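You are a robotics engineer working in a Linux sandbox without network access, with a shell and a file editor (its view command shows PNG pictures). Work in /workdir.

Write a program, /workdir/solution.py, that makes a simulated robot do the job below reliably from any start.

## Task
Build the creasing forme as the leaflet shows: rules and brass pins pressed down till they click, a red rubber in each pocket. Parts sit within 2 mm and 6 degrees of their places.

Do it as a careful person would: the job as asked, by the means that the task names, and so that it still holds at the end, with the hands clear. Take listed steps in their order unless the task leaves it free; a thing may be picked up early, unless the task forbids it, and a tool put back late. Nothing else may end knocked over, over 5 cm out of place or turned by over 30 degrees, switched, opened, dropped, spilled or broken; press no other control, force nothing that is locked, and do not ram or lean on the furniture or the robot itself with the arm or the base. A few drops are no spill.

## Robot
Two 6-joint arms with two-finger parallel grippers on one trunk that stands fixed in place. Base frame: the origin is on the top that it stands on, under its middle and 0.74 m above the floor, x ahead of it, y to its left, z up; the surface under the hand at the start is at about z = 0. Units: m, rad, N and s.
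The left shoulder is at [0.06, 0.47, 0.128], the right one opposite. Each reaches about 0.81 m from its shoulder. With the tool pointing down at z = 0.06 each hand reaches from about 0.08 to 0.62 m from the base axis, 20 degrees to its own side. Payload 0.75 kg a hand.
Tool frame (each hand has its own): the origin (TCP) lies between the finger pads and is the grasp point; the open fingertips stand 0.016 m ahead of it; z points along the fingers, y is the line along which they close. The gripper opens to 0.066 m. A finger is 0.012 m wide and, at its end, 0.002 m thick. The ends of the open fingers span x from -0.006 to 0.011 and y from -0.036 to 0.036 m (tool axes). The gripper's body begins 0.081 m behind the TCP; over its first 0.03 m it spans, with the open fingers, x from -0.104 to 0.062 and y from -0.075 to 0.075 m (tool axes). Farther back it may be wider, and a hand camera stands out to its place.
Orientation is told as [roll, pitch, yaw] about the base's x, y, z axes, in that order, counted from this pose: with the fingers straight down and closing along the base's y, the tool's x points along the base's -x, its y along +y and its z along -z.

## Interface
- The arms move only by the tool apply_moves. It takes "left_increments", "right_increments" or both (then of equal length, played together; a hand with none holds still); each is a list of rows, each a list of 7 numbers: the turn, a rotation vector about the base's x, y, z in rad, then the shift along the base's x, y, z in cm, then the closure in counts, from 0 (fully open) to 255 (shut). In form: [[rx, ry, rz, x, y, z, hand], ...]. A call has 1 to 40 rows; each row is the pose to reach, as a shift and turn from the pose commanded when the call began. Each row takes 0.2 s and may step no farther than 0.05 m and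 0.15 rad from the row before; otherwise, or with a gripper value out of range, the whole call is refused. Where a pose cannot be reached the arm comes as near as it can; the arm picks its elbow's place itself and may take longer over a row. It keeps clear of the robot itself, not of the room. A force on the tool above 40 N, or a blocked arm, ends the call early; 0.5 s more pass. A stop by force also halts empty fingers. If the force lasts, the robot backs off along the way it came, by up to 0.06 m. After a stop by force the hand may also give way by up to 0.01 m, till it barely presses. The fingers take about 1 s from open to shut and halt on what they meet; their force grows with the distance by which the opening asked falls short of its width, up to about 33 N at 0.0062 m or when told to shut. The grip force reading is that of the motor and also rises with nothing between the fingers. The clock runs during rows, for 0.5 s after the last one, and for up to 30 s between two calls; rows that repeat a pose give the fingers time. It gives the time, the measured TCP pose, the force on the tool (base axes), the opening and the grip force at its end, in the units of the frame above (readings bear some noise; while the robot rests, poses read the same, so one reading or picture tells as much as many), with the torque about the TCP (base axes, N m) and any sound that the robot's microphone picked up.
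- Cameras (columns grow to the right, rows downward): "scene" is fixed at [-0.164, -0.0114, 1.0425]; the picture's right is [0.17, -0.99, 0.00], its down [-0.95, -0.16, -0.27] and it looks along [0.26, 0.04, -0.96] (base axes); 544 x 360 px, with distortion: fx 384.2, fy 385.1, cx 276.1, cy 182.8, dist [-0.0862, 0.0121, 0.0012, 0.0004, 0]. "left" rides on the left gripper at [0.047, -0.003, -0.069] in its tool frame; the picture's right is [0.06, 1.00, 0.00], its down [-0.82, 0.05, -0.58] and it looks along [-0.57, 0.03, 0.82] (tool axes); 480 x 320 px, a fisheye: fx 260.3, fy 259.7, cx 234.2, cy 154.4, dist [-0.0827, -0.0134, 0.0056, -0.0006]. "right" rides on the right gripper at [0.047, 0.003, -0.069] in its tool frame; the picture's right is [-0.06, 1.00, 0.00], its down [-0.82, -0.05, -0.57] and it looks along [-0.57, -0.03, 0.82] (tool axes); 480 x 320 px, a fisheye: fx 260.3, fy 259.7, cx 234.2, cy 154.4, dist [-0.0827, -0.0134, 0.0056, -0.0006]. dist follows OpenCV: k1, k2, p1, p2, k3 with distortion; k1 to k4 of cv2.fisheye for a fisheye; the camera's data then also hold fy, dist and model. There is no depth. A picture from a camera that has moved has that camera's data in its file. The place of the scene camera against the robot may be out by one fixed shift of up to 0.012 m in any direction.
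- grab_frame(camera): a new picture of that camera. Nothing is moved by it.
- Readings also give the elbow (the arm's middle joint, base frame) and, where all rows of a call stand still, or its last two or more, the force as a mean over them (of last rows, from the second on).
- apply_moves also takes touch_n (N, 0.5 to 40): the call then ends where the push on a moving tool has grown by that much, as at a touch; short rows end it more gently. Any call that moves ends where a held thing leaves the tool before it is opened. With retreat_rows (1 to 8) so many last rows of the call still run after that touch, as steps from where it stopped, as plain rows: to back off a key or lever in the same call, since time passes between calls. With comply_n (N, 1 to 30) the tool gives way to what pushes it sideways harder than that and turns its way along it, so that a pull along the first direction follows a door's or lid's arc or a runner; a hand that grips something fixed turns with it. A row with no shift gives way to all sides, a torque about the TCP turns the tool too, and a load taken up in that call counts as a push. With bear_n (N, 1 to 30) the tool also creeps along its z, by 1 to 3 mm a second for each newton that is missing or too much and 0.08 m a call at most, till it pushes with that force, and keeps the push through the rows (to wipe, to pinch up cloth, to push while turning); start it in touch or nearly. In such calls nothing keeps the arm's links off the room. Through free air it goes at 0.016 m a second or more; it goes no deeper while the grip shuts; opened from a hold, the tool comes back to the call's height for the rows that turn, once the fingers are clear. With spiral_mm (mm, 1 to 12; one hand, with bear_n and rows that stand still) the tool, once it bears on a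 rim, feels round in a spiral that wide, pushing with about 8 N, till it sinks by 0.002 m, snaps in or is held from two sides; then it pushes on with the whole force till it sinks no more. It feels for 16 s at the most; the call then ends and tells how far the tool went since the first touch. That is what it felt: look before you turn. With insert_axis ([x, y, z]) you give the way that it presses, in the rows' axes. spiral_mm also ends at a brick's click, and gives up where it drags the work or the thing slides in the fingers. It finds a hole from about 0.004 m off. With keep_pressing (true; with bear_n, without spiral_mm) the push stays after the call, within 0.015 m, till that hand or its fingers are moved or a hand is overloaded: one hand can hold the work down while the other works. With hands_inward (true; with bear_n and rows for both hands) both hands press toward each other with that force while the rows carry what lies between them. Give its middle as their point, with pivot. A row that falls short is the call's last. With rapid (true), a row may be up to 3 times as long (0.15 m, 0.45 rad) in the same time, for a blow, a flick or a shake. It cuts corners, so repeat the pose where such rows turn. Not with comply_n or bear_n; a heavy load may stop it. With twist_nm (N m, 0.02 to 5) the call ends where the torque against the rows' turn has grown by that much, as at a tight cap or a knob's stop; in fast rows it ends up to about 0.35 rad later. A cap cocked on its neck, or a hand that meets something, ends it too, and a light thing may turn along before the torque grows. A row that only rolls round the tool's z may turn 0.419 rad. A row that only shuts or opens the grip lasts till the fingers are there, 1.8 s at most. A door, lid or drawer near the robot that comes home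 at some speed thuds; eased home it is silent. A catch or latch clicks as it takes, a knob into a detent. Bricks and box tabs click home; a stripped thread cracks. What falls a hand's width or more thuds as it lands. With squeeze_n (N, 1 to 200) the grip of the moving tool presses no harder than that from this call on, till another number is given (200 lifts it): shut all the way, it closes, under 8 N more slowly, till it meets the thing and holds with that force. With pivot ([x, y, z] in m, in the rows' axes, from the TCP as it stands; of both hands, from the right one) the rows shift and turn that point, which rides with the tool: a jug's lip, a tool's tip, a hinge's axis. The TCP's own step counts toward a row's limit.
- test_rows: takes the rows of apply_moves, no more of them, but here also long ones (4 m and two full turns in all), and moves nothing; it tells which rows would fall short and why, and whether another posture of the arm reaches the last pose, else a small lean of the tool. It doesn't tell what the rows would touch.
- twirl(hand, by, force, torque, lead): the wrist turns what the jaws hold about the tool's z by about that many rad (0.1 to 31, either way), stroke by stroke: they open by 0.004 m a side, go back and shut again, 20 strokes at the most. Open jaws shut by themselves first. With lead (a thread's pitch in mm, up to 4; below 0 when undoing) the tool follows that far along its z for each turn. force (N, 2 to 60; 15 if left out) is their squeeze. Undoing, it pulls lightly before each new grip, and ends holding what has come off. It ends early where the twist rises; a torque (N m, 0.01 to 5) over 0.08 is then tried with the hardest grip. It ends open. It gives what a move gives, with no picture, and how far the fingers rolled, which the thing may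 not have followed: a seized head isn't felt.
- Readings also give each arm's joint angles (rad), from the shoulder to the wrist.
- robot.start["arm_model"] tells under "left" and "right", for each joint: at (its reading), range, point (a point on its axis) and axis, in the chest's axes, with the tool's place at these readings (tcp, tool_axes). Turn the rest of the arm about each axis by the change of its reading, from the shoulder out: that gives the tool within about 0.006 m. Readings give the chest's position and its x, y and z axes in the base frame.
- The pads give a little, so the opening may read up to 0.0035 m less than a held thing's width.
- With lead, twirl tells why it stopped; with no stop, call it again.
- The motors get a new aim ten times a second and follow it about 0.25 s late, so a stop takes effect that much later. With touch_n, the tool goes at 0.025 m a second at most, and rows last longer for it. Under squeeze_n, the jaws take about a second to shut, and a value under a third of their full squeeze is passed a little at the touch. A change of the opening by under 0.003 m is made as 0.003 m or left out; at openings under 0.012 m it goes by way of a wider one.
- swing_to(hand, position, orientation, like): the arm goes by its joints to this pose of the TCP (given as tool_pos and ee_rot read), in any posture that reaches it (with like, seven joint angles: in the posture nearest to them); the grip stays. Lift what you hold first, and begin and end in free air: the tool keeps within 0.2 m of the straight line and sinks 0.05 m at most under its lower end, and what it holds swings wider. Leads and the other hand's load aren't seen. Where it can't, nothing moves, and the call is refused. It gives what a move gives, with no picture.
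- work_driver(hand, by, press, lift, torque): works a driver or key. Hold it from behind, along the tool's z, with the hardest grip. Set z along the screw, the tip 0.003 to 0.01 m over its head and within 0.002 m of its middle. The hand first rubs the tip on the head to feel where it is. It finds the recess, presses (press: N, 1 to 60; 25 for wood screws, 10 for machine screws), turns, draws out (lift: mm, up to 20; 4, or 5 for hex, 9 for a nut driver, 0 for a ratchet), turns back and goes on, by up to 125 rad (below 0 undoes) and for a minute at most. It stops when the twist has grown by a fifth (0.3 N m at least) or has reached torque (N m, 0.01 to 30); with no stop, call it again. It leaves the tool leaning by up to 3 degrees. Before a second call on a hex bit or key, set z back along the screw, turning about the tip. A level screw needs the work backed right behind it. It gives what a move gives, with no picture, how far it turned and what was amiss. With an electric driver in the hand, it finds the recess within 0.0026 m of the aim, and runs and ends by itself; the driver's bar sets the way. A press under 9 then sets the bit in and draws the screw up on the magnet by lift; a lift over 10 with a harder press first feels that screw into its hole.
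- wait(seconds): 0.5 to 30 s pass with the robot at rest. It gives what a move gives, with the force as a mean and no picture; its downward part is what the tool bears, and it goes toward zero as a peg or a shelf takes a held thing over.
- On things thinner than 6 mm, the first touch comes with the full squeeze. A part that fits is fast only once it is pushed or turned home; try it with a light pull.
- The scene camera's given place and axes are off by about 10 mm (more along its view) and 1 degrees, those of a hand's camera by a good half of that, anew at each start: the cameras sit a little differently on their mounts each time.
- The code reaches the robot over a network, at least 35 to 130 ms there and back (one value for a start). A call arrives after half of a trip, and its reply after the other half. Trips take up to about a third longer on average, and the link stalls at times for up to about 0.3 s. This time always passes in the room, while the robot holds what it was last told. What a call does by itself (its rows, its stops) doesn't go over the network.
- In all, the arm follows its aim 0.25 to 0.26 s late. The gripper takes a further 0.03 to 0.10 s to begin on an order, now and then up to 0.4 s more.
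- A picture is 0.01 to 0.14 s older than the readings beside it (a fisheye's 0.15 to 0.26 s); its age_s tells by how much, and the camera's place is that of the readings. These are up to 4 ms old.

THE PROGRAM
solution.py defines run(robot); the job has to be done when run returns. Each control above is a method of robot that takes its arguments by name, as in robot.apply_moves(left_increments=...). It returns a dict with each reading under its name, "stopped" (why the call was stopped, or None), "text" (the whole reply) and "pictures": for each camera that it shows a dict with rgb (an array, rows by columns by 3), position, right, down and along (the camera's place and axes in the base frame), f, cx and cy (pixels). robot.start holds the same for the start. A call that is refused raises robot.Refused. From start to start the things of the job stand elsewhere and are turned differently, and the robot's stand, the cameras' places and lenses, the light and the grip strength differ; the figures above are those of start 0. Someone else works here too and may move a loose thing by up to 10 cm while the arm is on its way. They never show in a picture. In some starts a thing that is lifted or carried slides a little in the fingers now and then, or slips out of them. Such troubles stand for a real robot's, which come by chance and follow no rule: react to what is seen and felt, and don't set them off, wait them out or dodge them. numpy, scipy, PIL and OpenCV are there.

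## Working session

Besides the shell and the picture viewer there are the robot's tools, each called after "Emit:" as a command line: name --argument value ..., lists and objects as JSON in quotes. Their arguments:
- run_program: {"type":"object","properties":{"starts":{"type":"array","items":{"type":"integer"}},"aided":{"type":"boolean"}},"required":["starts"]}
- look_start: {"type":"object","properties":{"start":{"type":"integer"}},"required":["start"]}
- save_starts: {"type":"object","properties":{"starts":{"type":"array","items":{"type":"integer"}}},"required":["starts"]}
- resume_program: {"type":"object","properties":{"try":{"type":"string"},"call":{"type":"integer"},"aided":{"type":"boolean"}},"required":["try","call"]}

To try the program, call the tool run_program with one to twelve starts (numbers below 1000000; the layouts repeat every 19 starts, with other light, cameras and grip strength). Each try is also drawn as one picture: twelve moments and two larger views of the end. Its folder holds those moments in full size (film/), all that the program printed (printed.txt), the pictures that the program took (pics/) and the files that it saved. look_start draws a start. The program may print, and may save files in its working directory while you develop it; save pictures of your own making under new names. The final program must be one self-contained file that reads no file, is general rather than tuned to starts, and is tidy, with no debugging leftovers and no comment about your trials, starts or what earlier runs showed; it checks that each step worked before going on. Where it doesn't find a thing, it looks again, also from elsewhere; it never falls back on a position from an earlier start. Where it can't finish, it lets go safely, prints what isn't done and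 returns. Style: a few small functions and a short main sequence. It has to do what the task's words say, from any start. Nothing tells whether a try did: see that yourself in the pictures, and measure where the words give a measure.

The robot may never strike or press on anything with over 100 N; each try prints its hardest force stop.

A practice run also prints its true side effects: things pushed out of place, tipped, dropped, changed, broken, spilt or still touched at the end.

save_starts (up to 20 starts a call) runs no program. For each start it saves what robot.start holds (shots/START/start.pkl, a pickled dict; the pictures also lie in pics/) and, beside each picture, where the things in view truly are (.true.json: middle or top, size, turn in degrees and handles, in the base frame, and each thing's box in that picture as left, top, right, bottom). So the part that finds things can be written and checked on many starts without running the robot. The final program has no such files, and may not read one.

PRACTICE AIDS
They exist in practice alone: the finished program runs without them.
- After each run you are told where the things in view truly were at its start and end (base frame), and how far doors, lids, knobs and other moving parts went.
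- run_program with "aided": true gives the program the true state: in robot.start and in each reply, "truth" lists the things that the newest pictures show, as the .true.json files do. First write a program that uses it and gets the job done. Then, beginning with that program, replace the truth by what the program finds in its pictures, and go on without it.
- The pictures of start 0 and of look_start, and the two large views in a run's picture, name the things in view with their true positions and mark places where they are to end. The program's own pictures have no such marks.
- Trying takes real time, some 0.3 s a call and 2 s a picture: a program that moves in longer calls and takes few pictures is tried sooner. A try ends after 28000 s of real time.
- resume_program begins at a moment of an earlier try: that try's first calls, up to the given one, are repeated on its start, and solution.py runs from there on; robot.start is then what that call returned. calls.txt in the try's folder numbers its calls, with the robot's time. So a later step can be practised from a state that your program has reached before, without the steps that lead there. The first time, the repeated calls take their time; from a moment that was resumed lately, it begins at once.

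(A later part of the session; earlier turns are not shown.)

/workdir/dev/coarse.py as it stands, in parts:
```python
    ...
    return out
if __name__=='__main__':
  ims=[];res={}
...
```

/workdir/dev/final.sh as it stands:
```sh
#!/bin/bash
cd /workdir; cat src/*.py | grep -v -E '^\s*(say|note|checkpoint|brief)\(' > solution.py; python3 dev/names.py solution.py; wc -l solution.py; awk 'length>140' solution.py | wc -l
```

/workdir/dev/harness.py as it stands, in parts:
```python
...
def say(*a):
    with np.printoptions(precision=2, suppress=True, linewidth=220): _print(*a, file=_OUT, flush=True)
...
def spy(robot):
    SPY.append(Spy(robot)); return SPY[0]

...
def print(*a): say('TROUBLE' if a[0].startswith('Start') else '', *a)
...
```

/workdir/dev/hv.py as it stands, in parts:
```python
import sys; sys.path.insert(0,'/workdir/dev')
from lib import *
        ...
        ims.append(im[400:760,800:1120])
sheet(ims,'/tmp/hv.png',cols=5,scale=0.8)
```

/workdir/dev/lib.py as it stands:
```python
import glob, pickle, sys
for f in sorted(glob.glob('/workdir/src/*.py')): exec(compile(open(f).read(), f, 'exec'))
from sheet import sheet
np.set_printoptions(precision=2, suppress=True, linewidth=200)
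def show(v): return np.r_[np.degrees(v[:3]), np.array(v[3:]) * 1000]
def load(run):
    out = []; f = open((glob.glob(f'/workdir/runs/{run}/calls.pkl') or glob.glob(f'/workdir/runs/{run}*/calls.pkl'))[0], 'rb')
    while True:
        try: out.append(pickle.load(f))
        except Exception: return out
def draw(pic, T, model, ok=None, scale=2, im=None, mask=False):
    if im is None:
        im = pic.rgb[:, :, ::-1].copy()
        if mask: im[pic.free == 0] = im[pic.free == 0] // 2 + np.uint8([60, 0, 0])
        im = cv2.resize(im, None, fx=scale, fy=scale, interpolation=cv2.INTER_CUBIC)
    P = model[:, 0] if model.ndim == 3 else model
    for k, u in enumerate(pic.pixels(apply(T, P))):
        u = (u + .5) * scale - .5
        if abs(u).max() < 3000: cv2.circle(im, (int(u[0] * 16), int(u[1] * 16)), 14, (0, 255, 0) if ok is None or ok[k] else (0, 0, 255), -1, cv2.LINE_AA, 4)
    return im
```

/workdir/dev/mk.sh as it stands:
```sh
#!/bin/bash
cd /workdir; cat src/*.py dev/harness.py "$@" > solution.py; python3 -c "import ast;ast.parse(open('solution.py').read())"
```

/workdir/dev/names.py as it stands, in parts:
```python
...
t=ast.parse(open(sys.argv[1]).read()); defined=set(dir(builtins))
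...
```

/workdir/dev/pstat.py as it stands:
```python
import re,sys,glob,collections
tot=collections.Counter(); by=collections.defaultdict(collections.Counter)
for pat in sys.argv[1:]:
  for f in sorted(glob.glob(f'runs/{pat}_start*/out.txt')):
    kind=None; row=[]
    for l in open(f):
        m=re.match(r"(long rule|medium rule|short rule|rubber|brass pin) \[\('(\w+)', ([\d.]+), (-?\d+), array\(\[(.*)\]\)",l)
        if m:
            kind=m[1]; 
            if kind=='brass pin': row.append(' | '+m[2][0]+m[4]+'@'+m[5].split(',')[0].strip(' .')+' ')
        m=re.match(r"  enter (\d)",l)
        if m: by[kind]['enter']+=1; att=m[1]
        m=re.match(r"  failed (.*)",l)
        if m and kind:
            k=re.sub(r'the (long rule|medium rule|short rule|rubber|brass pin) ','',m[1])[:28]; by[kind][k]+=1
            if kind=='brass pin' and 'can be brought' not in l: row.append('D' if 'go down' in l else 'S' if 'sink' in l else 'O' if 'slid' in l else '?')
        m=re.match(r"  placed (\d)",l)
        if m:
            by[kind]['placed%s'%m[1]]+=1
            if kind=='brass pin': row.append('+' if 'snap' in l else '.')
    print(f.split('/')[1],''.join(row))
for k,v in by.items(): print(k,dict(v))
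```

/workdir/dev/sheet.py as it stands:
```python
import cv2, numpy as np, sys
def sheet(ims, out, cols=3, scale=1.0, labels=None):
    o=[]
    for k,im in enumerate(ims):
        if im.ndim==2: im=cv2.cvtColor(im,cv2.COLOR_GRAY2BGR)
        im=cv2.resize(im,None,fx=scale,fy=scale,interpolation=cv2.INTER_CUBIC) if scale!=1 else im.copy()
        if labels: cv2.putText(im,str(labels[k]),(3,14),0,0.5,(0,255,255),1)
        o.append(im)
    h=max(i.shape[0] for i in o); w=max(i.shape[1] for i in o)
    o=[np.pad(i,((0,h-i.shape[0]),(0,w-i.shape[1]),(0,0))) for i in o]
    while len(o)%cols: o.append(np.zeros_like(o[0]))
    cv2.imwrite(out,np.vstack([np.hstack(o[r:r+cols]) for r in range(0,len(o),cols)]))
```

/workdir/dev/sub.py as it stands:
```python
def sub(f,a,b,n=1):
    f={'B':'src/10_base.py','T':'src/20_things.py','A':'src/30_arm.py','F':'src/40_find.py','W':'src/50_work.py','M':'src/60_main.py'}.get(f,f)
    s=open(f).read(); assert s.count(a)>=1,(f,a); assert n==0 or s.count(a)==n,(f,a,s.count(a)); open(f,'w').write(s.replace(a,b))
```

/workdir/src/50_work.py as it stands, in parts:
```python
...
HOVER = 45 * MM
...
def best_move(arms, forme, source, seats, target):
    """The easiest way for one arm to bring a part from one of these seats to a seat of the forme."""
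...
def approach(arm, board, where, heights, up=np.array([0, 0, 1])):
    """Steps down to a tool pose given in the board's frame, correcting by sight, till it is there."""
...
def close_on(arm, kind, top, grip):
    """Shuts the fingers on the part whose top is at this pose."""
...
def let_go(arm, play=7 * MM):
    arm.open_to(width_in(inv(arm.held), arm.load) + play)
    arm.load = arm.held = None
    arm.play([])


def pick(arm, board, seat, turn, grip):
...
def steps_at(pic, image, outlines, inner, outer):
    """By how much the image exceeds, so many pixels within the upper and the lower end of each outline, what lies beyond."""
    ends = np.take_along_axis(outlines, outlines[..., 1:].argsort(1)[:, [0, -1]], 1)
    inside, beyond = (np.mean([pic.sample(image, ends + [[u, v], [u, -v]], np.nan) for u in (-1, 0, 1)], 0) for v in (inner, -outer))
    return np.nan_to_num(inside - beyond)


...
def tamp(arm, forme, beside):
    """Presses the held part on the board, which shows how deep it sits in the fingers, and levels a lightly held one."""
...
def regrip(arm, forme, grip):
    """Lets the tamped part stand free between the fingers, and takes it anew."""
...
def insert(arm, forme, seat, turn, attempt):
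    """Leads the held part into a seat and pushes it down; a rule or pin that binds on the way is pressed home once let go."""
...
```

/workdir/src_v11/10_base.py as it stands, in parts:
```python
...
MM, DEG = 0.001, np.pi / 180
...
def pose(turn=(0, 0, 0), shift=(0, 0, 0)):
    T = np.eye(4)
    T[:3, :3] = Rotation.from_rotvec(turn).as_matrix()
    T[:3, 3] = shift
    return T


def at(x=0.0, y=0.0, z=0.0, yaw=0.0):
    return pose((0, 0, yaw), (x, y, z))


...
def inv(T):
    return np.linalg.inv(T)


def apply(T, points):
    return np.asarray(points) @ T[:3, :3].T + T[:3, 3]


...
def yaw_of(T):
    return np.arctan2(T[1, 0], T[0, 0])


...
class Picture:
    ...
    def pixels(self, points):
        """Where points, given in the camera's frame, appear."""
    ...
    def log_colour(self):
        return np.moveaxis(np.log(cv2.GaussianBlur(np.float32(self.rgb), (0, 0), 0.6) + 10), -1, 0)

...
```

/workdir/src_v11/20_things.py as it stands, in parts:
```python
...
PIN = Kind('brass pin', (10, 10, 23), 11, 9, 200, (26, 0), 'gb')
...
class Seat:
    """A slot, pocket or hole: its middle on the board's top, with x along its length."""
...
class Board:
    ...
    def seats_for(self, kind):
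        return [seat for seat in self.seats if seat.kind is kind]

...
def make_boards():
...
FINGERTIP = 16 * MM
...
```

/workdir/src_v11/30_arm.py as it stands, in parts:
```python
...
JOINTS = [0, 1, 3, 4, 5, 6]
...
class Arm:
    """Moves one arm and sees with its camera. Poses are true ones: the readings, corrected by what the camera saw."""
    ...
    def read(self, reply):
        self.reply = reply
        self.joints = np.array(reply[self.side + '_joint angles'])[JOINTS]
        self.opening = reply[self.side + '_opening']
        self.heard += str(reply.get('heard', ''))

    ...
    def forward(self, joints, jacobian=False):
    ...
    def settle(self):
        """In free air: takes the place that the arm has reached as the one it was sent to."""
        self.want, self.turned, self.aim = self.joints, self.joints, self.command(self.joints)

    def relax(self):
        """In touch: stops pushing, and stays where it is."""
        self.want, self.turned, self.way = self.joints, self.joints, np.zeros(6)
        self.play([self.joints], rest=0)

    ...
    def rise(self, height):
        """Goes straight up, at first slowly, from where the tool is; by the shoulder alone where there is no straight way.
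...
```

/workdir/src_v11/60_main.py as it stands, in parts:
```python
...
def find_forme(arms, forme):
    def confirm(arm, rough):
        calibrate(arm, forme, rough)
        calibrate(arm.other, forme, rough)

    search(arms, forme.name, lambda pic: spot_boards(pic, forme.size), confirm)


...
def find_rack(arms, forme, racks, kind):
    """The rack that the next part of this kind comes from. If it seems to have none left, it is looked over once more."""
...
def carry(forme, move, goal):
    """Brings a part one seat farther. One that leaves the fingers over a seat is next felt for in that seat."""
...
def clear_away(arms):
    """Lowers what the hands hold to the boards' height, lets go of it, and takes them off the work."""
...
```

```bash
cd /workdir && cat > dev/pd.py <<'E'
import sys; sys.path.insert(0,'/workdir/dev')
from lib import *
P=[]
for run in sorted(glob.glob('runs/04[5-8]*/calls.pkl')):
    run=run.split('/')[1]; prev=None; fresh=False
    txt=[l for l in open(f'runs/{run}/out.txt') if l.startswith(('  hold','  closed','  enter'))]
    flags=[]; f=False
    for l in txt:
        if l.startswith('  closed'): f=True
        if l.startswith('  enter'): f=False
        if l.startswith('  hold'): flags.append(f)
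    j=-1
    for nm,k,r in load(run):
        if nm=='grab_frame': last=r
        if nm=='note' and k['what']=='sight': prev=k
        if nm=='note' and k['what']=='hold':
            j+=1
            if k['load']=='brass pin':
                P.append(dict(run=run,pic=list(last['pictures'].values())[0],camera=k['camera'],held=k['held'],fresh=flags[j],fit=k['fit']['pose']))
pickle.dump(P,open('dev/pd.pkl','wb')); print(len(P),sum(p['fresh'] for p in P))
E
python3 dev/pd.py; cat > dev/pe.py <<'E'
import sys; sys.path.insert(0,'/workdir/dev')
from lib import *
P=pickle.load(open('/workdir/dev/pd.pkl','rb'))
slides, swings = np.array(list(product(np.arange(-10, 10, 0.25), np.arange(-54, 55, 2)))).T
pads=at(z=FINGERTIP - 4 * MM)
def shifts_of(p):
    level=np.cross([0,1,0],p['held'][:3,2])
    S=np.tile(np.eye(4),(len(slides),1,1)); S[:,:3,:3]=Rotation.from_rotvec(np.c_[0*swings,swings*DEG,0*swings]).as_matrix(); S[:,:3,3]=level*slides[:,None]*MM
    return inv(p['camera'])@pads@S@inv(pads)
def project(pic,S,pts): return pic.pixels(np.einsum('kij,nj->kni',S[:,:3,:3],pts)+S[:,None,:3,3])
def features(p):
    pic=Picture(p['pic']); S=shifts_of(p); colour=pic.log_colour(); tint=np.minimum(np.tanh((colour[1]-colour[2])/2),.35)
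    out=project(pic,S,apply(p['held'],PIN.corners[np.isin(np.arange(96)//4,(0,12))])*[1,0,1])
    top=out[:,[0,4]]
    ch=lambda lines,reach: np.minimum(np.linalg.norm([steps_at(pic,im,lines,reach,reach) for im in colour],axis=0),1.2)
    return dict(tw=steps_at(pic,tint,out,1.5,1.5),whole=ch(out,1.5),top=ch(top,2.5),top15=ch(top,1.5),tt=steps_at(pic,tint,top,1.5,1.5),gap=abs(top[:,0,1]-top[:,1,1]))
if __name__=='__main__':
    pickle.dump([{k:np.float32(v) for k,v in features(p).items()} for p in P],open('/tmp/pf.pkl','wb'))
E
time python3 dev/pe.py; cat > /tmp/ev.py <<'E'
import sys; sys.path.insert(0,'/workdir/dev')
from pe import *
F=pickle.load(open('/tmp/pf.pkl','rb')); fresh=np.array([p['fresh'] for p in P])
def ev(fn,ps=40):
    o=[]
    for f in F:
        s=fn(f)*np.exp(-0.5*((slides/8)**2+(swings/ps)**2)); k=s.argmax(); o.append((slides[k],swings[k],s[k],s[swings==0].max(),k))
    return np.array(o)
old=lambda f:(f['tw']+.15*f['whole']).sum(1)+.1*f['top'][:,0]
if __name__=='__main__':
    o=ev(old); print('fresh swing',o[fresh,1].mean(),o[fresh,1].std(),np.percentile(o[:,2],[0,1,5,25,50]))
    idx=[i for i in range(len(P)) if abs(o[i,1])>=7 or o[i,2]<.42]; print(len(idx))
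    ims=[];lab=[]
    for i in idx[:60]:
        p=P[i]; pic=Picture(p['pic']); T=shifts_of(p)[int(o[i,4])]@p['held']; c=pic.pixels(apply(T,[0,0,-.011])).astype(int)
        im=draw(pic,T,PIN.corners[[0,1,2,3,48,49,50,51]],scale=2); ims.append(im[max(0,2*c[1]-100):2*c[1]+90,2*c[0]-52:2*c[0]+52]); lab.append('%d%s %d %.2f'%(i,'F' if p['fresh'] else '',o[i,1],o[i,3]/o[i,2]))
    sheet([cv2.putText(im.copy(),l,(1,10),0,.36,(255,0,0),1) for im,l in zip(ims,lab)],'/tmp/hv.png',12)
E
python3 /tmp/ev.py
```

```text
394 298
fresh swing -1.7046979865771812 2.9114524056096425 [0.31 0.49 0.52 0.59 0.64]
22
real	0m13.165s
user	0m12.800s
sys	0m0.469s
```

View /tmp/hv.png

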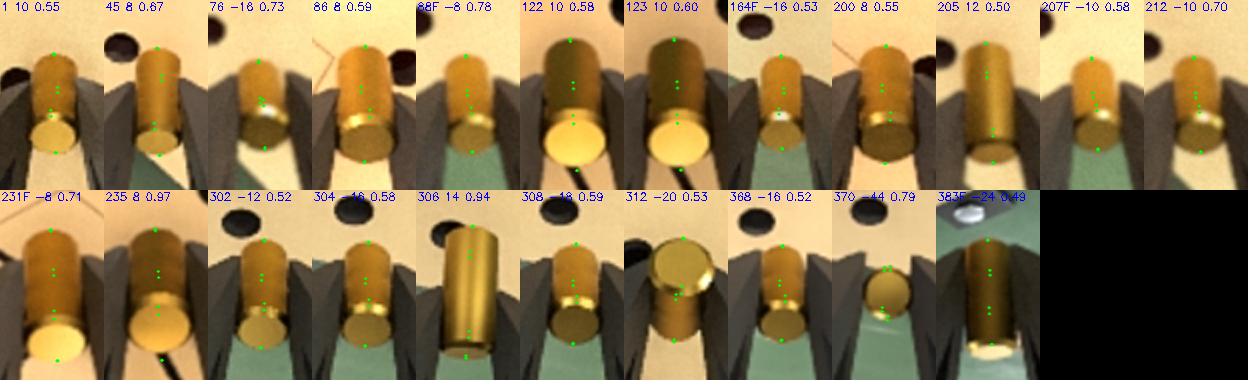

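```bash
cd /workdir && cat > /tmp/ev2.py <<'E'
exec(open('/tmp/ev.py').read().split("if __name__")[0])
base=ev(old)
def variant(w1,w2,w3=0):
    def fn(f):
        near=np.maximum(f['tw'][:,1],-f['tt'][:,0]*w3)
        return f['tw'][:,0]+near+w1*f['whole'].sum(1)+w2*f['top'][:,0]*np.minimum(1,f['gap']/6)
    return fn
for a in [(.15,.1,0),(.15,.1,1),(.15,.2,1),(.2,.2,1),(.3,.3,1),(.15,.1,.8),(.25,.15,1)]:
    o=ev(variant(*a))
    print(a,'fresh %.1f+-%.1f'%(o[fresh,1].mean(),o[fresh,1].std()),'slide d %.2f'%np.std((o-base)[:,0]),[(i,'F'*int(fresh[i]),int(base[i,1]),int(o[i,1])) for i in range(len(P)) if abs(o[i,1]-base[i,1])>5 or fresh[i] and abs(o[i,1])>9])
E
python3 /tmp/ev2.py
```

```text
(0.15, 0.1, 0) fresh -1.7+-2.9 slide d 0.05 [(164, 'F', -16, -16), (207, 'F', -10, -10), (383, 'F', -24, -24)]
(0.15, 0.1, 1) fresh -1.7+-3.0 slide d 0.12 [(164, 'F', -16, -18), (207, 'F', -10, -10), (383, 'F', -24, -24)]
(0.15, 0.2, 1) fresh -1.7+-3.2 slide d 0.36 [(164, 'F', -16, -18), (165, 'F', 2, -4), (174, 'F', 0, -6), (182, 'F', 2, -4), (207, 'F', -10, -10), (229, 'F', 6, -4), (231, 'F', -8, -10), (235, '', 8, 0), (254, '', 4, -4), (255, 'F', 6, -2), (383, 'F', -24, -24), (384, 'F', 0, 18)]
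(0.2, 0.2, 1) fresh -1.8+-3.2 slide d 0.35 [(164, 'F', -16, -18), (165, 'F', 2, -4), (174, 'F', 0, -6), (182, 'F', 2, -4), (207, 'F', -10, -10), (229, 'F', 6, -4), (231, 'F', -8, -10), (235, '', 8, 0), (254, '', 4, -4), (255, 'F', 6, -2), (383, 'F', -24, -24), (384, 'F', 0, 18)]
(0.3, 0.3, 1) fresh -2.0+-3.1 slide d 0.38 [(104, 'F', 2, -4), (122, '', 10, 4), (164, 'F', -16, -18), (165, 'F', 2, -6), (174, 'F', 0, -6), (182, 'F', 2, -4), (207, 'F', -10, -10), (229, 'F', 6, -4), (231, 'F', -8, -10), (235, '', 8, 0), (254, '', 4, -4), (255, 'F', 6, -2), (370, '', -44, -16), (383, 'F', -24, -24)]
(0.15, 0.1, 0.8) fresh -1.7+-3.0 slide d 0.11 [(164, 'F', -16, -18), (207, 'F', -10, -10), (383, 'F', -24, -24)]
(0.25, 0.15, 1) fresh -1.9+-3.0 slide d 0.24 [(164, 'F', -16, -18), (165, 'F', 2, -4), (182, 'F', 2, -4), (207, 'F', -10, -10), (229, 'F', 6, -4), (235, '', 8, 0), (383, 'F', -24, -24)]
```

```bash
cd /workdir && cat > /tmp/e3.py <<'E'
from sub import sub
sub('W','''def regrip(arm, forme, grip):
    """Lets the tamped part stand free between the fingers, and takes it anew."""
    kind, top = arm.load, inv(forme.pose[arm]) @ arm.tool @ arm.held
    top = at(*top[:2, 3], kind.size[2], yaw_of(top))
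    arm.relax()
    let_go(arm, (10 if kind is PIN else 5) * MM)
    arm.settle()
    approach(arm, forme, top @ grip, (0,))
    close_on(arm, kind, forme.pose[arm] @ top, grip)
''','''def regrip(arm, forme, beside, grip):
    """Stands the held part on the board and takes it anew: a pin from above, any other without leaving its sides."""
    tamp(arm, forme, beside)
    kind, top = arm.load, inv(forme.pose[arm]) @ arm.tool @ arm.held
    spot = Seat(kind, *top[:2, 3] / MM, yaw_of(top) / DEG, kind.size[2])
    arm.relax()
    let_go(arm, (7 if kind is PIN else 5) * MM)
    arm.settle()
    if kind is PIN:
        arm.rise(HOVER)
        pick(arm, forme, spot, 0, grip)
        tamp(arm, forme, spot.pose)
    else:
        approach(arm, forme, spot.top @ grip, (0,))
        close_on(arm, kind, forme.pose[arm] @ spot.top, grip)
''')
sub('W','''        tamp(arm, forme, beside)
        regrip(arm, forme, grip)
''','''        regrip(arm, forme, beside, grip)
''')
sub('W','np.arange(-39, 40, 1.5)','np.arange(-48, 49, 1.5)')
sub('W','8 * max(0, 1.05 - joints[2], 0.75 - joints[4])','8 * max(0, 1.05 - joints[2], 3.2 - 4 * joints[2], 0.75 - joints[4])')
E
PYTHONPATH=dev python3 /tmp/e3.py; cat > dev/pinab.py <<'E'

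_make_ready = make_ready
TEST = dict(anew=False)
def make_ready(arm, forme, beside, grip, anew):
    anew, TEST['anew'] = anew or TEST['anew'], False
    return _make_ready(arm, forme, beside, grip, anew)

def run(robot):
    robot = spy(robot)
    arms = [Arm(robot, side) for side in ('left', 'right')]
    arms[0].other, arms[1].other = arms[::-1]
    forme, racks = make_boards()
    find_forme(arms, forme)
    seats, here, lost = forme.seats_for(PIN), None, 0
    for n in range(16):
        TEST['anew'] = n % 2 == 1
        try:
            if here is None:
                rack = find_rack(arms, forme, racks, PIN)
                moves = [best_move(arms, forme, rack, [s for s in rack.seats_for(PIN) if s.full], t) for t in seats if not t.full]
                move = max((m for m in moves if m.cost < 7), key=lambda m: m.cost)
            else:
                moves = [best_move([a], forme, forme, [here], t) for t in seats for a in arms if not t.full or t is here]
                good = sorted((m for m in moves if m.cost < 6.5), key=lambda m: -m.cost)[:3]
                move = good[n // 2 % len(good)]
            here = None
            carry(forme, move, Seat(PIN, 0, 0))
            here = next(s for s in [move.target] + seats if s.full and not s.fast) if not move.target.fast else None
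            if move.target.fast: here = move.target; here.fast = False; say('CLICKED')
        except Trouble as trouble:
            print(f'Starting afresh: {trouble}.')
            clear_away(arms)
            for s in seats: s.full = False
            lost += 1
            if lost > 2: break
    say('END')
E
dev/final.sh; dev/mk.sh dev/pinab.py
```

```text
undefined set()
unused {'_', 'run'}
1427 solution.py
1
```

Emit:
run_program --starts '[1183,1175,1203,1176,1160,1162]' --aided true

```text
start 1183: the program ran to its end; ended at 1043 s after 1036 calls; force stops 0; side effects: none; picture: runs/049_start1183/film.png
truly, at the start (base frame, m): ejection rubber middle [0.562, 0.158, 0.009], turned 129.0 degrees; ejection rubber middle [0.562, 0.217, 0.009], turned 102.0 degrees; ejection rubber middle [0.598, 0.274, 0.009], turned 126.0 degrees; ejection rubber middle [0.541, 0.373, 0.009], turned 103.0 degrees; long creasing rule middle [0.36, -0.373, 0.022], turned 72.0 degrees; long creasing rule middle [0.371, -0.338, 0.022], turned 72.0 degrees; long creasing rule middle [0.382, -0.304, 0.022], turned 72.0 degrees; long creasing rule middle [0.393, -0.27, 0.022], turned 72.0 degrees; medium creasing rule middle [0.455, 0.27, 0.022], turned 89.0 degrees; medium creasing rule middle [0.419, 0.27, 0.022], turned 89.0 degrees; medium creasing rule middle [0.383, 0.271, 0.022], turned 89.0 degrees; medium creasing rule middle [0.347, 0.272, 0.022], turned 89.0 degrees; short creasing rule middle [0.457, 0.344, 0.022], turned 89.0 degrees; short creasing rule middle [0.421, 0.344, 0.022], turned 89.0 degrees; short creasing rule middle [0.385, 0.345, 0.022], turned 89.0 degrees; short creasing rule middle [0.349, 0.346, 0.022], turned 89.0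 degrees
truly, at the end (base frame, m): ejection rubber middle [0.562, 0.158, 0.009], turned 129.0 degrees; ejection rubber middle [0.562, 0.217, 0.009], turned 102.0 degrees; ejection rubber middle [0.598, 0.274, 0.009], turned 126.0 degrees; ejection rubber middle [0.541, 0.373, 0.009], turned 103.0 degrees; long creasing rule middle [0.36, -0.372, 0.022], turned 73.0 degrees; long creasing rule middle [0.371, -0.338, 0.022], turned 73.0 degrees; long creasing rule middle [0.381, -0.303, 0.022], turned 73.0 degrees; long creasing rule middle [0.392, -0.269, 0.022], turned 73.0 degrees; medium creasing rule middle [0.455, 0.27, 0.022], turned 89.0 degrees; medium creasing rule middle [0.419, 0.27, 0.022], turned 89.0 degrees; medium creasing rule middle [0.383, 0.271, 0.022], turned 89.0 degrees; medium creasing rule middle [0.347, 0.272, 0.022], turned 89.0 degrees; short creasing rule middle [0.457, 0.344, 0.022], turned 89.0 degrees; short creasing rule middle [0.421, 0.344, 0.022], turned 89.0 degrees; short creasing rule middle [0.385, 0.345, 0.022], turned 89.0 degrees; short creasing rule middle [0.349, 0.346, 0.022], turned 89.0 degrees

start 1175: the program ran to its end; ended at 1379 s after 1388 calls; force stops 0; side effects: none; picture: runs/049_start1175/film.png
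truly, at the start (base frame, m): ejection rubber middle [0.025, -0.092, 0.009], turned -86.0 degrees; ejection rubber middle [0.144, -0.305, 0.009], turned -129.0 degrees; ejection rubber middle [0.069, -0.227, 0.009], turned -96.0 degrees; ejection rubber middle [0.016, -0.252, 0.009], turned -101.0 degrees; long creasing rule middle [0.261, 0.37, 0.022], turned -54.0 degrees; long creasing rule middle [0.282, 0.341, 0.022], turned -54.0 degrees; long creasing rule middle [0.304, 0.312, 0.022], turned -54.0 degrees; long creasing rule middle [0.325, 0.283, 0.022], turned -54.0 degrees; medium creasing rule middle [0.215, -0.224, 0.022], turned -89.0 degrees; medium creasing rule middle [0.251, -0.224, 0.022], turned -89.0 degrees; medium creasing rule middle [0.287, -0.223, 0.022], turned -89.0 degrees; medium creasing rule middle [0.323, -0.223, 0.022], turned -89.0 degrees; short creasing rule middle [0.216, -0.298, 0.022], turned -89.0 degrees; short creasing rule middle [0.252, -0.298, 0.022], turned -89.0 degrees; short creasing rule middle [0.288, -0.297, 0.022], turned -89.0 degrees; short creasing rule middle [0.324, -0.297, 0.022], turned -89.0 degrees
truly, at the end (base frame, m): ejection rubber middle [0.025, -0.092, 0.009], turned -86.0 degrees; ejection rubber middle [0.144, -0.305, 0.009], turned -129.0 degrees; ejection rubber middle [0.069, -0.227, 0.009], turned -96.0 degrees; ejection rubber middle [0.016, -0.252, 0.009], turned -101.0 degrees; long creasing rule middle [0.325, 0.283, 0.022], turned -54.0 degrees; medium creasing rule middle [0.215, -0.224, 0.022], turned -89.0 degrees; medium creasing rule middle [0.251, -0.224, 0.022], turned -89.0 degrees; medium creasing rule middle [0.287, -0.223, 0.022], turned -89.0 degrees; medium creasing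 rule middle [0.323, -0.223, 0.022], turned -89.0 degrees; short creasing rule middle [0.216, -0.298, 0.022], turned -89.0 degrees; short creasing rule middle [0.252, -0.298, 0.022], turned -89.0 degrees; short creasing rule middle [0.288, -0.297, 0.022], turned -89.0 degrees; short creasing rule middle [0.324, -0.297, 0.022], turned -89.0 degrees; brass lay pin middle [0.087, -0.09, 0.02], turned -30.0 degrees; short rule holder middle [0.27, -0.256, 0.009], turned -89.0 degrees; leaflet middle [0.506, -0.067, 0.133], turned -76.0 degrees

start 1203: the program ran to its end; ended at 1085 s after 1069 calls; force stops 0; side effects: none; picture: runs/049_start1203/film.png
truly, at the start (base frame, m): ejection rubber middle [0.067, -0.202, 0.009], turned -47.0 degrees; ejection rubber middle [0.097, -0.158, 0.009], turned -113.0 degrees; ejection rubber middle [0.008, -0.242, 0.009], turned -37.0 degrees; ejection rubber middle [0.093, -0.26, 0.009], turned -103.0 degrees; long creasing rule middle [0.222, 0.39, 0.022], turned -76.0 degrees; long creasing rule middle [0.231, 0.355, 0.022], turned -76.0 degrees; long creasing rule middle [0.239, 0.32, 0.022], turned -76.0 degrees; long creasing rule middle [0.248, 0.285, 0.022], turned -76.0 degrees; medium creasing rule middle [0.211, -0.226, 0.022], turned -105.0 degrees; medium creasing rule middle [0.245, -0.235, 0.022], turned -105.0 degrees; medium creasing rule middle [0.28, -0.245, 0.022], turned -105.0 degrees; medium creasing rule middle [0.315, -0.254, 0.022], turned -105.0 degrees; short creasing rule middle [0.191, -0.298, 0.022], turned -105.0 degrees; short creasing rule middle [0.226, -0.307, 0.022], turned -105.0 degrees; short creasing rule middle [0.261, -0.316, 0.022], turned -105.0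 degrees; short creasing rule middle [0.296, -0.326, 0.022], turned -105.0 degrees
truly, at the end (base frame, m): ejection rubber middle [0.067, -0.202, 0.009], turned -47.0 degrees; ejection rubber middle [0.097, -0.158, 0.009], turned -113.0 degrees; ejection rubber middle [0.008, -0.242, 0.009], turned -37.0 degrees; ejection rubber middle [0.093, -0.26, 0.009], turned -103.0 degrees; long creasing rule middle [0.239, 0.321, 0.022], turned -76.0 degrees; long creasing rule middle [0.247, 0.286, 0.022], turned -76.0 degrees; medium creasing rule middle [0.211, -0.226, 0.022], turned -105.0 degrees; medium creasing rule middle [0.245, -0.235, 0.022], turned -105.0 degrees; medium creasing rule middle [0.28, -0.245, 0.022], turned -105.0 degrees; medium creasing rule middle [0.315, -0.254, 0.022], turned -105.0 degrees; short creasing rule middle [0.191, -0.298, 0.022], turned -105.0 degrees; short creasing rule middle [0.226, -0.307, 0.022], turned -105.0 degrees; short creasing rule middle [0.261, -0.316, 0.022], turned -105.0 degrees; short creasing rule middle [0.296, -0.326, 0.022], turned -105.0 degrees; brass lay pin middle [0.149, 0.363, 0.022], turned -76.0 degrees; brass lay pin middle [0.096, -0.067, 0.022], turned -59.0 degrees

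start 1176: the program crashed; ended at 962 s after 953 calls; force stops 2, the hardest at 40 N; side effects: none; picture: runs/049_start1176/film.png
truly, at the start (base frame, m): ejection rubber middle [0.022, -0.178, 0.009], turned -93.0 degrees; ejection rubber middle [-0.001, -0.224, 0.009], turned -92.0 degrees; ejection rubber middle [0.041, -0.32, 0.009], turned -92.0 degrees; ejection rubber middle [0.127, -0.348, 0.009], turned -127.0 degrees; long creasing rule middle [0.116, 0.317, 0.022], turned -99.0 degrees; long creasing rule middle [0.111, 0.281, 0.022], turned -99.0 degrees; long creasing rule middle [0.105, 0.245, 0.022], turned -99.0 degrees; long creasing rule middle [0.1, 0.21, 0.022], turned -99.0 degrees; medium creasing rule middle [0.207, -0.252, 0.022], turned -63.0 degrees; medium creasing rule middle [0.239, -0.236, 0.022], turned -63.0 degrees; medium creasing rule middle [0.271, -0.219, 0.022], turned -63.0 degrees; medium creasing rule middle [0.303, -0.203, 0.022], turned -63.0 degrees; short creasing rule middle [0.24, -0.318, 0.022], turned -63.0 degrees; short creasing rule middle [0.272, -0.302, 0.022], turned -63.0 degrees; short creasing rule middle [0.304, -0.286, 0.022], turned -63.0 degrees; short creasing rule middle [0.336, -0.269, 0.022], turned -63.0 degrees
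truly, at the end (base frame, m): ejection rubber middle [0.022, -0.178, 0.009], turned -93.0 degrees; ejection rubber middle [-0.001, -0.224, 0.009], turned -92.0 degrees; ejection rubber middle [0.041, -0.32, 0.009], turned -92.0 degrees; ejection rubber middle [0.127, -0.348, 0.009], turned -127.0 degrees; long creasing rule middle [0.117, 0.317, 0.022], turned -99.0 degrees; long creasing rule middle [0.111, 0.281, 0.022], turned -99.0 degrees; long creasing rule middle [0.106, 0.246, 0.022], turned -99.0 degrees; long creasing rule middle [0.1, 0.21, 0.022], turned -99.0 degrees; medium creasing rule middle [0.239, -0.236, 0.022], turned -63.0 degrees; medium creasing rule middle [0.271, -0.219, 0.022], turned -63.0 degrees; medium creasing rule middle [0.303, -0.203, 0.022], turned -63.0 degrees; short creasing rule middle [0.272, -0.302, 0.022], turned -63.0 degrees; short creasing rule middle [0.304, -0.286, 0.022], turned -63.0 degrees; short creasing rule middle [0.336, -0.269, 0.022], turned -63.0 degrees; brass lay pin middle [0.27, -0.162, 0.005], turned 130.0 degrees; brass lay pin middle [0.193, -0.109, 0.017], turned -82.0 degrees
Traceback (most recent call last):
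  File "solution.py", line 1561, in run
    here = next(s for s in [move.target] + seats if s.full and not s.fast) if not move.target.fast else None
           ~~~~^^^^^^^^^^^^^^^^^^^^^^^^^^^^^^^^^^^^^^^^^^^^^^^^^^^^^^^^^^^
StopIteration

start 1160: the program crashed; ended at 251 s after 202 calls; force stops 0; side effects: none; picture: runs/049_start1160/film.png
truly, at the start (base frame, m): ejection rubber middle [0.002, -0.272, 0.009], turned -66.0 degrees; ejection rubber middle [0.061, -0.329, 0.009], turned -67.0 degrees; long creasing rule middle [0.202, 0.383, 0.022], turned -54.0 degrees; long creasing rule middle [0.223, 0.354, 0.022], turned -54.0 degrees; long creasing rule middle [0.244, 0.325, 0.022], turned -54.0 degrees; long creasing rule middle [0.266, 0.296, 0.022], turned -54.0 degrees; medium creasing rule middle [0.176, -0.31, 0.022], turned -68.0 degrees; medium creasing rule middle [0.209, -0.297, 0.022], turned -68.0 degrees; medium creasing rule middle [0.242, -0.283, 0.022], turned -68.0 degrees; medium creasing rule middle [0.276, -0.27, 0.022], turned -68.0 degrees; short creasing rule middle [0.204, -0.379, 0.022], turned -68.0 degrees; short creasing rule middle [0.237, -0.365, 0.022], turned -68.0 degrees; short creasing rule middle [0.27, -0.352, 0.022], turned -68.0 degrees; short creasing rule middle [0.304, -0.338, 0.022], turned -68.0 degrees; brass lay pin middle [0.145, 0.33, 0.022], turned -54.0 degrees; brass lay pin middle [0.172, 0.294, 0.022], turned -54.0 degrees
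truly, at the end (base frame, m): ejection rubber middle [0.032, -0.115, 0.009], turned -63.0 degrees; ejection rubber middle [0.002, -0.272, 0.009], turned -66.0 degrees; ejection rubber middle [0.061, -0.329, 0.009], turned -67.0 degrees; medium creasing rule middle [0.176, -0.31, 0.022], turned -68.0 degrees; medium creasing rule middle [0.209, -0.297, 0.022], turned -68.0 degrees; medium creasing rule middle [0.242, -0.283, 0.022], turned -68.0 degrees; medium creasing rule middle [0.276, -0.27, 0.022], turned -68.0 degrees; short creasing rule middle [0.204, -0.379, 0.022], turned -68.0 degrees; short creasing rule middle [0.237, -0.365, 0.022], turned -68.0 degrees; short creasing rule middle [0.27, -0.352, 0.022], turned -68.0 degrees; short creasing rule middle [0.304, -0.338, 0.022], turned -68.0 degrees; brass lay pin middle [0.145, 0.33, 0.022], turned -54.0 degrees; brass lay pin middle [0.171, 0.294, 0.022], turned -54.0 degrees; brass lay pin middle [0.193, -0.109, 0.018], turned -32.0 degrees; short rule holder middle [0.238, -0.32, 0.009], turned -68.0 degrees; leaflet middle [0.502, -0.036, 0.133], turned -92.0 degrees
Traceback (most recent call last):
  File "solution.py", line 1561, in run
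    here = next(s for s in [move.target] + seats if s.full and not s.fast) if not move.target.fast else None
           ~~~~^^^^^^^^^^^^^^^^^^^^^^^^^^^^^^^^^^^^^^^^^^^^^^^^^^^^^^^^^^^
StopIteration

start 1162: the program ran to its end; ended at 628 s after 628 calls; force stops 1, the hardest at 40 N; side effects: none; picture: runs/049_start1162/film.png
truly, at the start (base frame, m): ejection rubber middle [0.346, 0.154, 0.009], turned 109.0 degrees; ejection rubber middle [0.243, 0.319, 0.009], turned 96.0 degrees; ejection rubber middle [0.293, 0.278, 0.009], turned 122.0 degrees; ejection rubber middle [0.185, 0.473, 0.009], turned 59.0 degrees; long creasing rule middle [0.105, -0.283, 0.022], turned 58.0 degrees; long creasing rule middle [0.125, -0.252, 0.022], turned 58.0 degrees; long creasing rule middle [0.144, -0.222, 0.022], turned 58.0 degrees; long creasing rule middle [0.163, -0.192, 0.022], turned 58.0 degrees; medium creasing rule middle [0.095, 0.236, 0.022], turned 85.0 degrees; medium creasing rule middle [0.059, 0.239, 0.022], turned 85.0 degrees; medium creasing rule middle [0.023, 0.243, 0.022], turned 85.0 degrees; medium creasing rule middle [-0.013, 0.246, 0.022], turned 85.0 degrees; short creasing rule middle [0.101, 0.31, 0.022], turned 85.0 degrees; short creasing rule middle [0.066, 0.313, 0.022], turned 85.0 degrees; short creasing rule middle [0.03, 0.316, 0.022], turned 85.0 degrees; short creasing rule middle [-0.006, 0.32, 0.022], turned 85.0 degrees
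truly, at the end (base frame, m): ejection rubber middle [0.346, 0.154, 0.009], turned 109.0 degrees; ejection rubber middle [0.243, 0.319, 0.009], turned 96.0 degrees; ejection rubber middle [0.293, 0.278, 0.009], turned 122.0 degrees; ejection rubber middle [0.185, 0.473, 0.009], turned 59.0 degrees; long creasing rule middle [0.106, -0.283, 0.022], turned 58.0 degrees; long creasing rule middle [0.125, -0.253, 0.022], turned 58.0 degrees; long creasing rule middle [0.144, -0.222, 0.022], turned 58.0 degrees; long creasing rule middle [0.164, -0.192, 0.022], turned 58.0 degrees; medium creasing rule middle [0.095, 0.236, 0.022], turned 85.0 degrees; medium creasing rule middle [0.059, 0.239, 0.022], turned 85.0 degrees; medium creasing rule middle [0.023, 0.243, 0.022], turned 85.0 degrees; medium creasing rule middle [-0.013, 0.246, 0.022], turned 85.0 degrees; short creasing rule middle [0.101, 0.31, 0.022], turned 85.0 degrees; short creasing rule middle [0.066, 0.313, 0.022], turned 85.0 degrees; short creasing rule middle [0.03, 0.316, 0.022], turned 85.0 degrees; short creasing rule middle [-0.006, 0.32, 0.022], turned 85.0 degrees
```

```bash
cd /workdir && python3 dev/pstat.py 049 | cut -c1-420; python3 dev/pway.py 049; grep -H "TROUBLE\|LOST\|GAVE\|leant" runs/049_start*/out.txt | cut -c10-190
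```

```text
049_start1160  | l20@100 ??????+
049_start1162  | r28@100 . | r28@-85 . | r28@119 . | r28@100 . | r28@119 . | r28@119 ? | r28@100 . | r28@-85 . | r28@119 ?? | r28@100 . | r28@119 ?
049_start1175  | l20@100 ??????. | l20@100 . | l20@-85 . | r20@-85 ??????. | l20@-85 ?. | r10@119 . | l20@100 . | l35@100 . | l20@-85 . | l20@100 . | l20@119 . | l20@-85 . | r10@-85 ??????. | l35@100 . | l20@-85 . | l20@100 .
049_start1176  | l20@100 ??????. | l20@100 . | l20@-85 . | r20@-85 ??????. | l20@119 . | l20@-85 ?? | l10@100 ??????. | r10@-85 ???????+
049_start1183  | r35@119 ???. | r35@-85 ? | r35@119 D+ | l20@100 ? | r35@119 SSSOOS. | r20@-85 . | r20@-85 . | r20@-85 . | r20@-85 S. | r20@-85 . | r20@-85 ?
049_start1203  | l20@100 ? | l20@100 . | l20@-85 . | r20@100 O. | l20@119 . | l20@-85 . | l20@100 . | l35@100 . | l20@-85 . | r20@100 . | l20@119 . | l20@-85 . | l20@100 ???. | l35@100 ? | l20@100 ?+ | l20@-85 .
brass pin {'the arm fell short': 53, 'enter': 66, 'placed0': 49, 'stopped in row 6 (right hand': 5, 'is no longer held': 2, 'placed1': 3, 'stopped in row 6 (left hand)': 3, 'stopped in row 5 (right hand': 1, 'cannot be tilted at its seat': 3, 'placed3': 2, 'does not go down': 1, 'the corner does not sink int': 5, 'the corner slid over the sea': 3, 'the rack of long rules was n': 1}
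Counter({('straight', '', True): 39, ('straight', 'lowscore', True): 4, ('swung', '', True): 2})
start1160/out.txt:  GAVE UP at [100. -88.]
start1162/out.txt:LOST? 0.0  (array([0.15, 0.15, 0.09]), [])
start1162/out.txt:TROUBLE Starting afresh: stopped in row 6 (right hand): the held thing left the tool; the commanded pose is now the measured one.
start1162/out.txt:LOST? 0.0  (array([0.14, 0.16, 0.09]), [])
start1162/out.txt:TROUBLE Starting afresh: the brass pin is no longer held.
start1162/out.txt:LOST? 0.0  (array([0.25, 0.14, 0.1 ]), [])
start1162/out.txt:TROUBLE Starting afresh: stopped in row 6 (right hand): the held thing left the tool; the commanded pose is now the measured one.
start1175/out.txt:  GAVE UP at [100. -88.]
start1175/out.txt:  GAVE UP at [-85. -88.]
start1175/out.txt:  GAVE UP at [-85. -88.]
start1176/out.txt:  GAVE UP at [100. -88.]
start1176/out.txt:  GAVE UP at [-85. -88.]
start1176/out.txt:LOST? 0.0  (array([0.1 , 0.1 , 0.08]), [])
start1176/out.txt:TROUBLE Starting afresh: the brass pin is no longer held.
start1176/out.txt:  GAVE UP at [100. -88.]
start1176/out.txt:  GAVE UP at [-85. -88.]
start1183/out.txt:LOST? 0.0  (array([0.38, 0.13, 0.1 ]), [])
start1183/out.txt:TROUBLE Starting afresh: stopped in row 6 (right hand): the held thing left the tool; the commanded pose is now the measured one.
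start1183/out.txt:LOST? 0.0  (array([0.39, 0.11, 0.1 ]), [])
start1183/out.txt:TROUBLE Starting afresh: stopped in row 6 (left hand): the held thing left the tool; the commanded pose is now the measured one.
start1183/out.txt:    * 407.3 the right forearm leant on something, up to 7 N
start1183/out.txt:  GAVE UP at [119.  18.]
start1183/out.txt:LOST? 0.0  (array([ 0.5 , -0.06,  0.1 ]), [])
start1183/out.txt:TROUBLE Starting afresh: stopped in row 6 (right hand): the held thing left the tool; the commanded pose is now the measured one.
start1203/out.txt:TROUBLE Starting afresh: the rack of long rules was not seen.
start1203/out.txt:LOST? 0.0  (array([ 0.08, -0.09,  0.1 ]), [])
start1203/out.txt:TROUBLE Starting afresh: stopped in row 6 (left hand): the held thing left the tool; the commanded pose is now the measured one.
```

```bash
cd /workdir && for s in 1162 1183 1176 1203; do grep -v "sight\|push \|stage\|raw\|  off\|failed" runs/049_start$s/out.txt | grep -B4 "^LOST" | cut -c1-150; done; grep -h "out of reach, appr" runs/049_start*/out.txt | sed -E 's/.*(left|right) hand.*\(row [0-9]+: (.*); short by ([0-9.]+).*/\1 \2/' | cut -c1-100| sort | uniq -c; grep -v "sight\|push \|raw\|  off\|tamp\|hold" runs/049_start1160/out.txt | sed -n '17,32p' | cut -c1-200
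```

```text
  placed 0  -
brass pin [('right', 3.1, 28, array([119.,  18.]))] False 373.2
  closed brass pin [ 0.38 -0.04  0.06 -0.86 -1.   -0.88] opening 0.0086
    * 382.3 stopped in row 6 (right hand): the held thing left the tool; the commanded pose is now the measured one
LOST? 0.0  (array([0.15, 0.15, 0.09]), [])
--
  placed 0  -
brass pin [('right', 3.5, 28, array([119.,  18.]))] False 499.8
  closed brass pin [-0.02 -0.12 -0.    0.22 -0.29  1.1 ] opening 0.0086
    * 509.1 stopped in row 6 (right hand): the force on the tool passed its limit at 40 N (the readings are from after the stop); the commanded pose i
LOST? 0.0  (array([0.14, 0.16, 0.09]), [])
--
  placed 0  -
brass pin [('right', 3.5, 28, array([119.,  18.]))] False 608.1
  closed brass pin [-0.4   0.    0.61 -0.15 -0.   -1.11] opening 0.0086
    * 619.7 stopped in row 6 (right hand): the held thing left the tool; the commanded pose is now the measured one
LOST? 0.0  (array([0.25, 0.14, 0.1 ]), [])
  placed 3  -
brass pin [('right', 6.0, 35, array([-85., -88.]))] False 200.8
  closed brass pin [-0.01  0.24  0.03 -0.61 -0.66 -0.96] opening 0.0087
    * 210.9 stopped in row 6 (right hand): the held thing left the tool; the commanded pose is now the measured one
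LOST? 0.0  (array([0.38, 0.13, 0.1 ]), [])
--
CLICKED
brass pin [('left', 2.0, 20, array([100., -88.]))] False 69.8
  closed brass pin [-0.12  0.05  0.37 -0.19  0.46  0.29] opening 0.0085
    * 280.8 stopped in row 6 (left hand): the held thing left the tool; the commanded pose is now the measured one
LOST? 0.0  (array([0.39, 0.11, 0.1 ]), [])
--
  placed 0  -
brass pin [('right', 2.1, 20, array([-85., -88.]))] False 1025.1
  closed brass pin [ 0.2   0.03 -0.07  0.07 -1.17 -1.  ] opening 0.0087
    * 1035.5 stopped in row 6 (right hand): the held thing left the tool; the commanded pose is now the measured one
LOST? 0.0  (array([ 0.5 , -0.06,  0.1 ]), [])
  placed 0  -
brass pin [('left', 2.3, 20, array([-85., -88.]))] False 618.2
  closed brass pin [-0.08  0.35 -0.   -0.59  0.44 -0.02] opening 0.0084
    * 626.9 stopped in row 6 (left hand): the force on the tool passed its limit at 40 N (the readings are from after the stop); the commanded pose is
LOST? 0.0  (array([0.1 , 0.1 , 0.08]), [])
  placed 3  -
brass pin [('left', 5.0, 35, array([100., -88.]))] False 950.9
  closed brass pin [-0.18 -0.12  0.09 -0.46  0.17  0.3 ] opening 0.0087
    * 961.1 stopped in row 6 (left hand): the held thing left the tool; the commanded pose is now the measured one
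LOST? 0.0  (array([ 0.08, -0.09,  0.1 ]), [])
      1 left the arm can't take that pose from this posture
     28 left the arm would meet the robot's body
     24 right the arm would meet the robot's body
survey rack of long rules 237 0.69 0.88 [  0.31   0.   -54.55 219.69 318.83  19.93]
brass pin [('left', 3.5, 20, array([100., -88.]))] False 73.5
  closed brass pin [-0.39  0.14 -0.27  0.97  0.88 -0.62] opening 0.0087
    * 103.1 left hand out of reach, approached as far as the arm can: row 1 (row 1: the arm would meet the robot's body; short by 0.01 m and 0.052 rad)
  failed the arm fell short
    * 117.9 left hand out of reach, approached as far as the arm can: row 1 (row 1: the arm would meet the robot's body; short by 0.013 m and 0.035 rad)
  failed the arm fell short
    * 134.0 left hand out of reach, approached as far as the arm can: row 1 (row 1: the arm would meet the robot's body; short by 0.011 m and 0.052 rad)
  failed the arm fell short
  closed brass pin [ 0.03  0.22 -0.17 -0.42 -0.71  0.07] opening 0.0087
    * 174.4 left hand out of reach, approached as far as the arm can: row 1 (row 1: the arm would meet the robot's body; short by 0.013 m and 0.035 rad)
  failed the arm fell short
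    * 191.8 left hand out of reach, approached as far as the arm can: row 1 (row 1: the arm would meet the robot's body; short by 0.012 m and 0.035 rad)
  failed the arm fell short
    * 208.0 left hand out of reach, approached as far as the arm can: row 1 (row 1: the arm would meet the robot's body; short by 0.012 m and 0.052 rad)
  failed the arm fell short
```

```bash
cd /workdir && cat > dev/body.py <<'E'
import sys; sys.path.insert(0,'/workdir/dev')
from lib import *
class R: pass
bad=[];good=[]
for run in sorted(glob.glob('runs/04[6-9]*/calls.pkl')):
    run=run.split('/')[1]; L=load(run); r0=R(); r0.start=L[0][2]; arms={s:Arm(r0,s) for s in('left','right')}
    for name,kw,r in L:
        if name=='apply_moves':
            s='left' if 'left_increments' in kw else 'right'
            q=np.array(r[s+'_joint angles'])[JOINTS]; T=arms[s].forward(q)
            if np.linalg.norm(T[:2,3])<.2: (bad if "robot's body" in r['text'] else good).append((run,s,T,q,np.array(r[s+'_elbow'])))
pickle.dump((bad,good),open('/tmp/body.pkl','wb'))
E
python3 dev/body.py; python3 - <<'E'
import sys; sys.path.insert(0,'/workdir/dev')
from lib import *
np.set_printoptions(precision=0)
bad,good=pickle.load(open('/tmp/body.pkl','rb')); print(len(bad),len(good))
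pts=np.array([[0,0,0],[0,0,-90],[-100,0,-95],[62,0,-90],[0,0,-200]])*MM
seen=set()
for run,s,T,q,e in bad:
    key=(run,s,tuple((T[:3,3]*50).round()))
    if key in seen: continue
    seen.add(key); print(run[-4:],s[0],*(apply(T,pts)*1000),e*1000)
E
```

```text
57 9940
t966 r [84. 89. 43.] [ 55.  82. 128.] [ -5. 162. 119.] [ 90.  32. 136.] [ 19.  73. 231.] [  41. -218.  300.]
t966 r [85. 87. 56.] [ 67.  66. 142.] [  2. 142. 152.] [106.  18. 139.] [ 44.  40. 246.] [  53. -246.  336.]
1140 r [  49. -107.   77.] [  52. -105.  167.] [-27. -45. 173.] [ 102. -142.  166.] [  57. -102.  277.] [  59. -367.  416.]
1164 l [-95. 116. 202.] [-102.  101.  291.] [-179.   38.  279.] [-55. 140. 301.] [-111.   84.  399.] [ 10. 358. 408.]
1164 l [-37. 134. 203.] [-44. 120. 291.] [-101.   39.  278.] [ -9. 169. 302.] [-53. 102. 399.] [ 35. 388. 422.]
1160 l [ 87. -82.  60.] [ 76. -39. 138.] [   8. -105.  170.] [118.   3. 121.] [ 63.  13. 233.] [ 61. 281. 368.]
1175 l [ 84. -83.  59.] [ 76. -39. 137.] [   7. -103.  171.] [118.   2. 119.] [ 65.  14. 233.] [ 62. 281. 369.]
1175 r [92. 85. 69.] [ 81.  39. 145.] [ 17. 106. 182.] [120.  -5. 125.] [ 66. -18. 239.] [  63. -286.  372.]
1176 l [ 80. -84.  66.] [ 73. -38. 143.] [   4. -100.  179.] [116.   2. 123.] [ 65.  18. 237.] [ 62. 285. 372.]
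1176 r [84. 88. 61.] [ 75.  41. 138.] [ 12. 108. 178.] [114.  -2. 116.] [ 65. -16. 231.] [  62. -282.  369.]
1176 r [81. 91. 62.] [ 72.  44. 138.] [  8. 111. 177.] [111.   1. 116.] [ 60. -14. 231.] [  60. -280.  368.]
1203 l [ 81. -81.  43.] [101. -37. 119.] [  6. -38. 150.] [161. -36. 102.] [126.  16. 211.] [ 89. 273. 360.]
1203 l [ 81. -86.  55.] [102. -41. 131.] [  7. -42. 163.] [162. -40. 113.] [128.  13. 223.] [ 89. 275. 362.]
```

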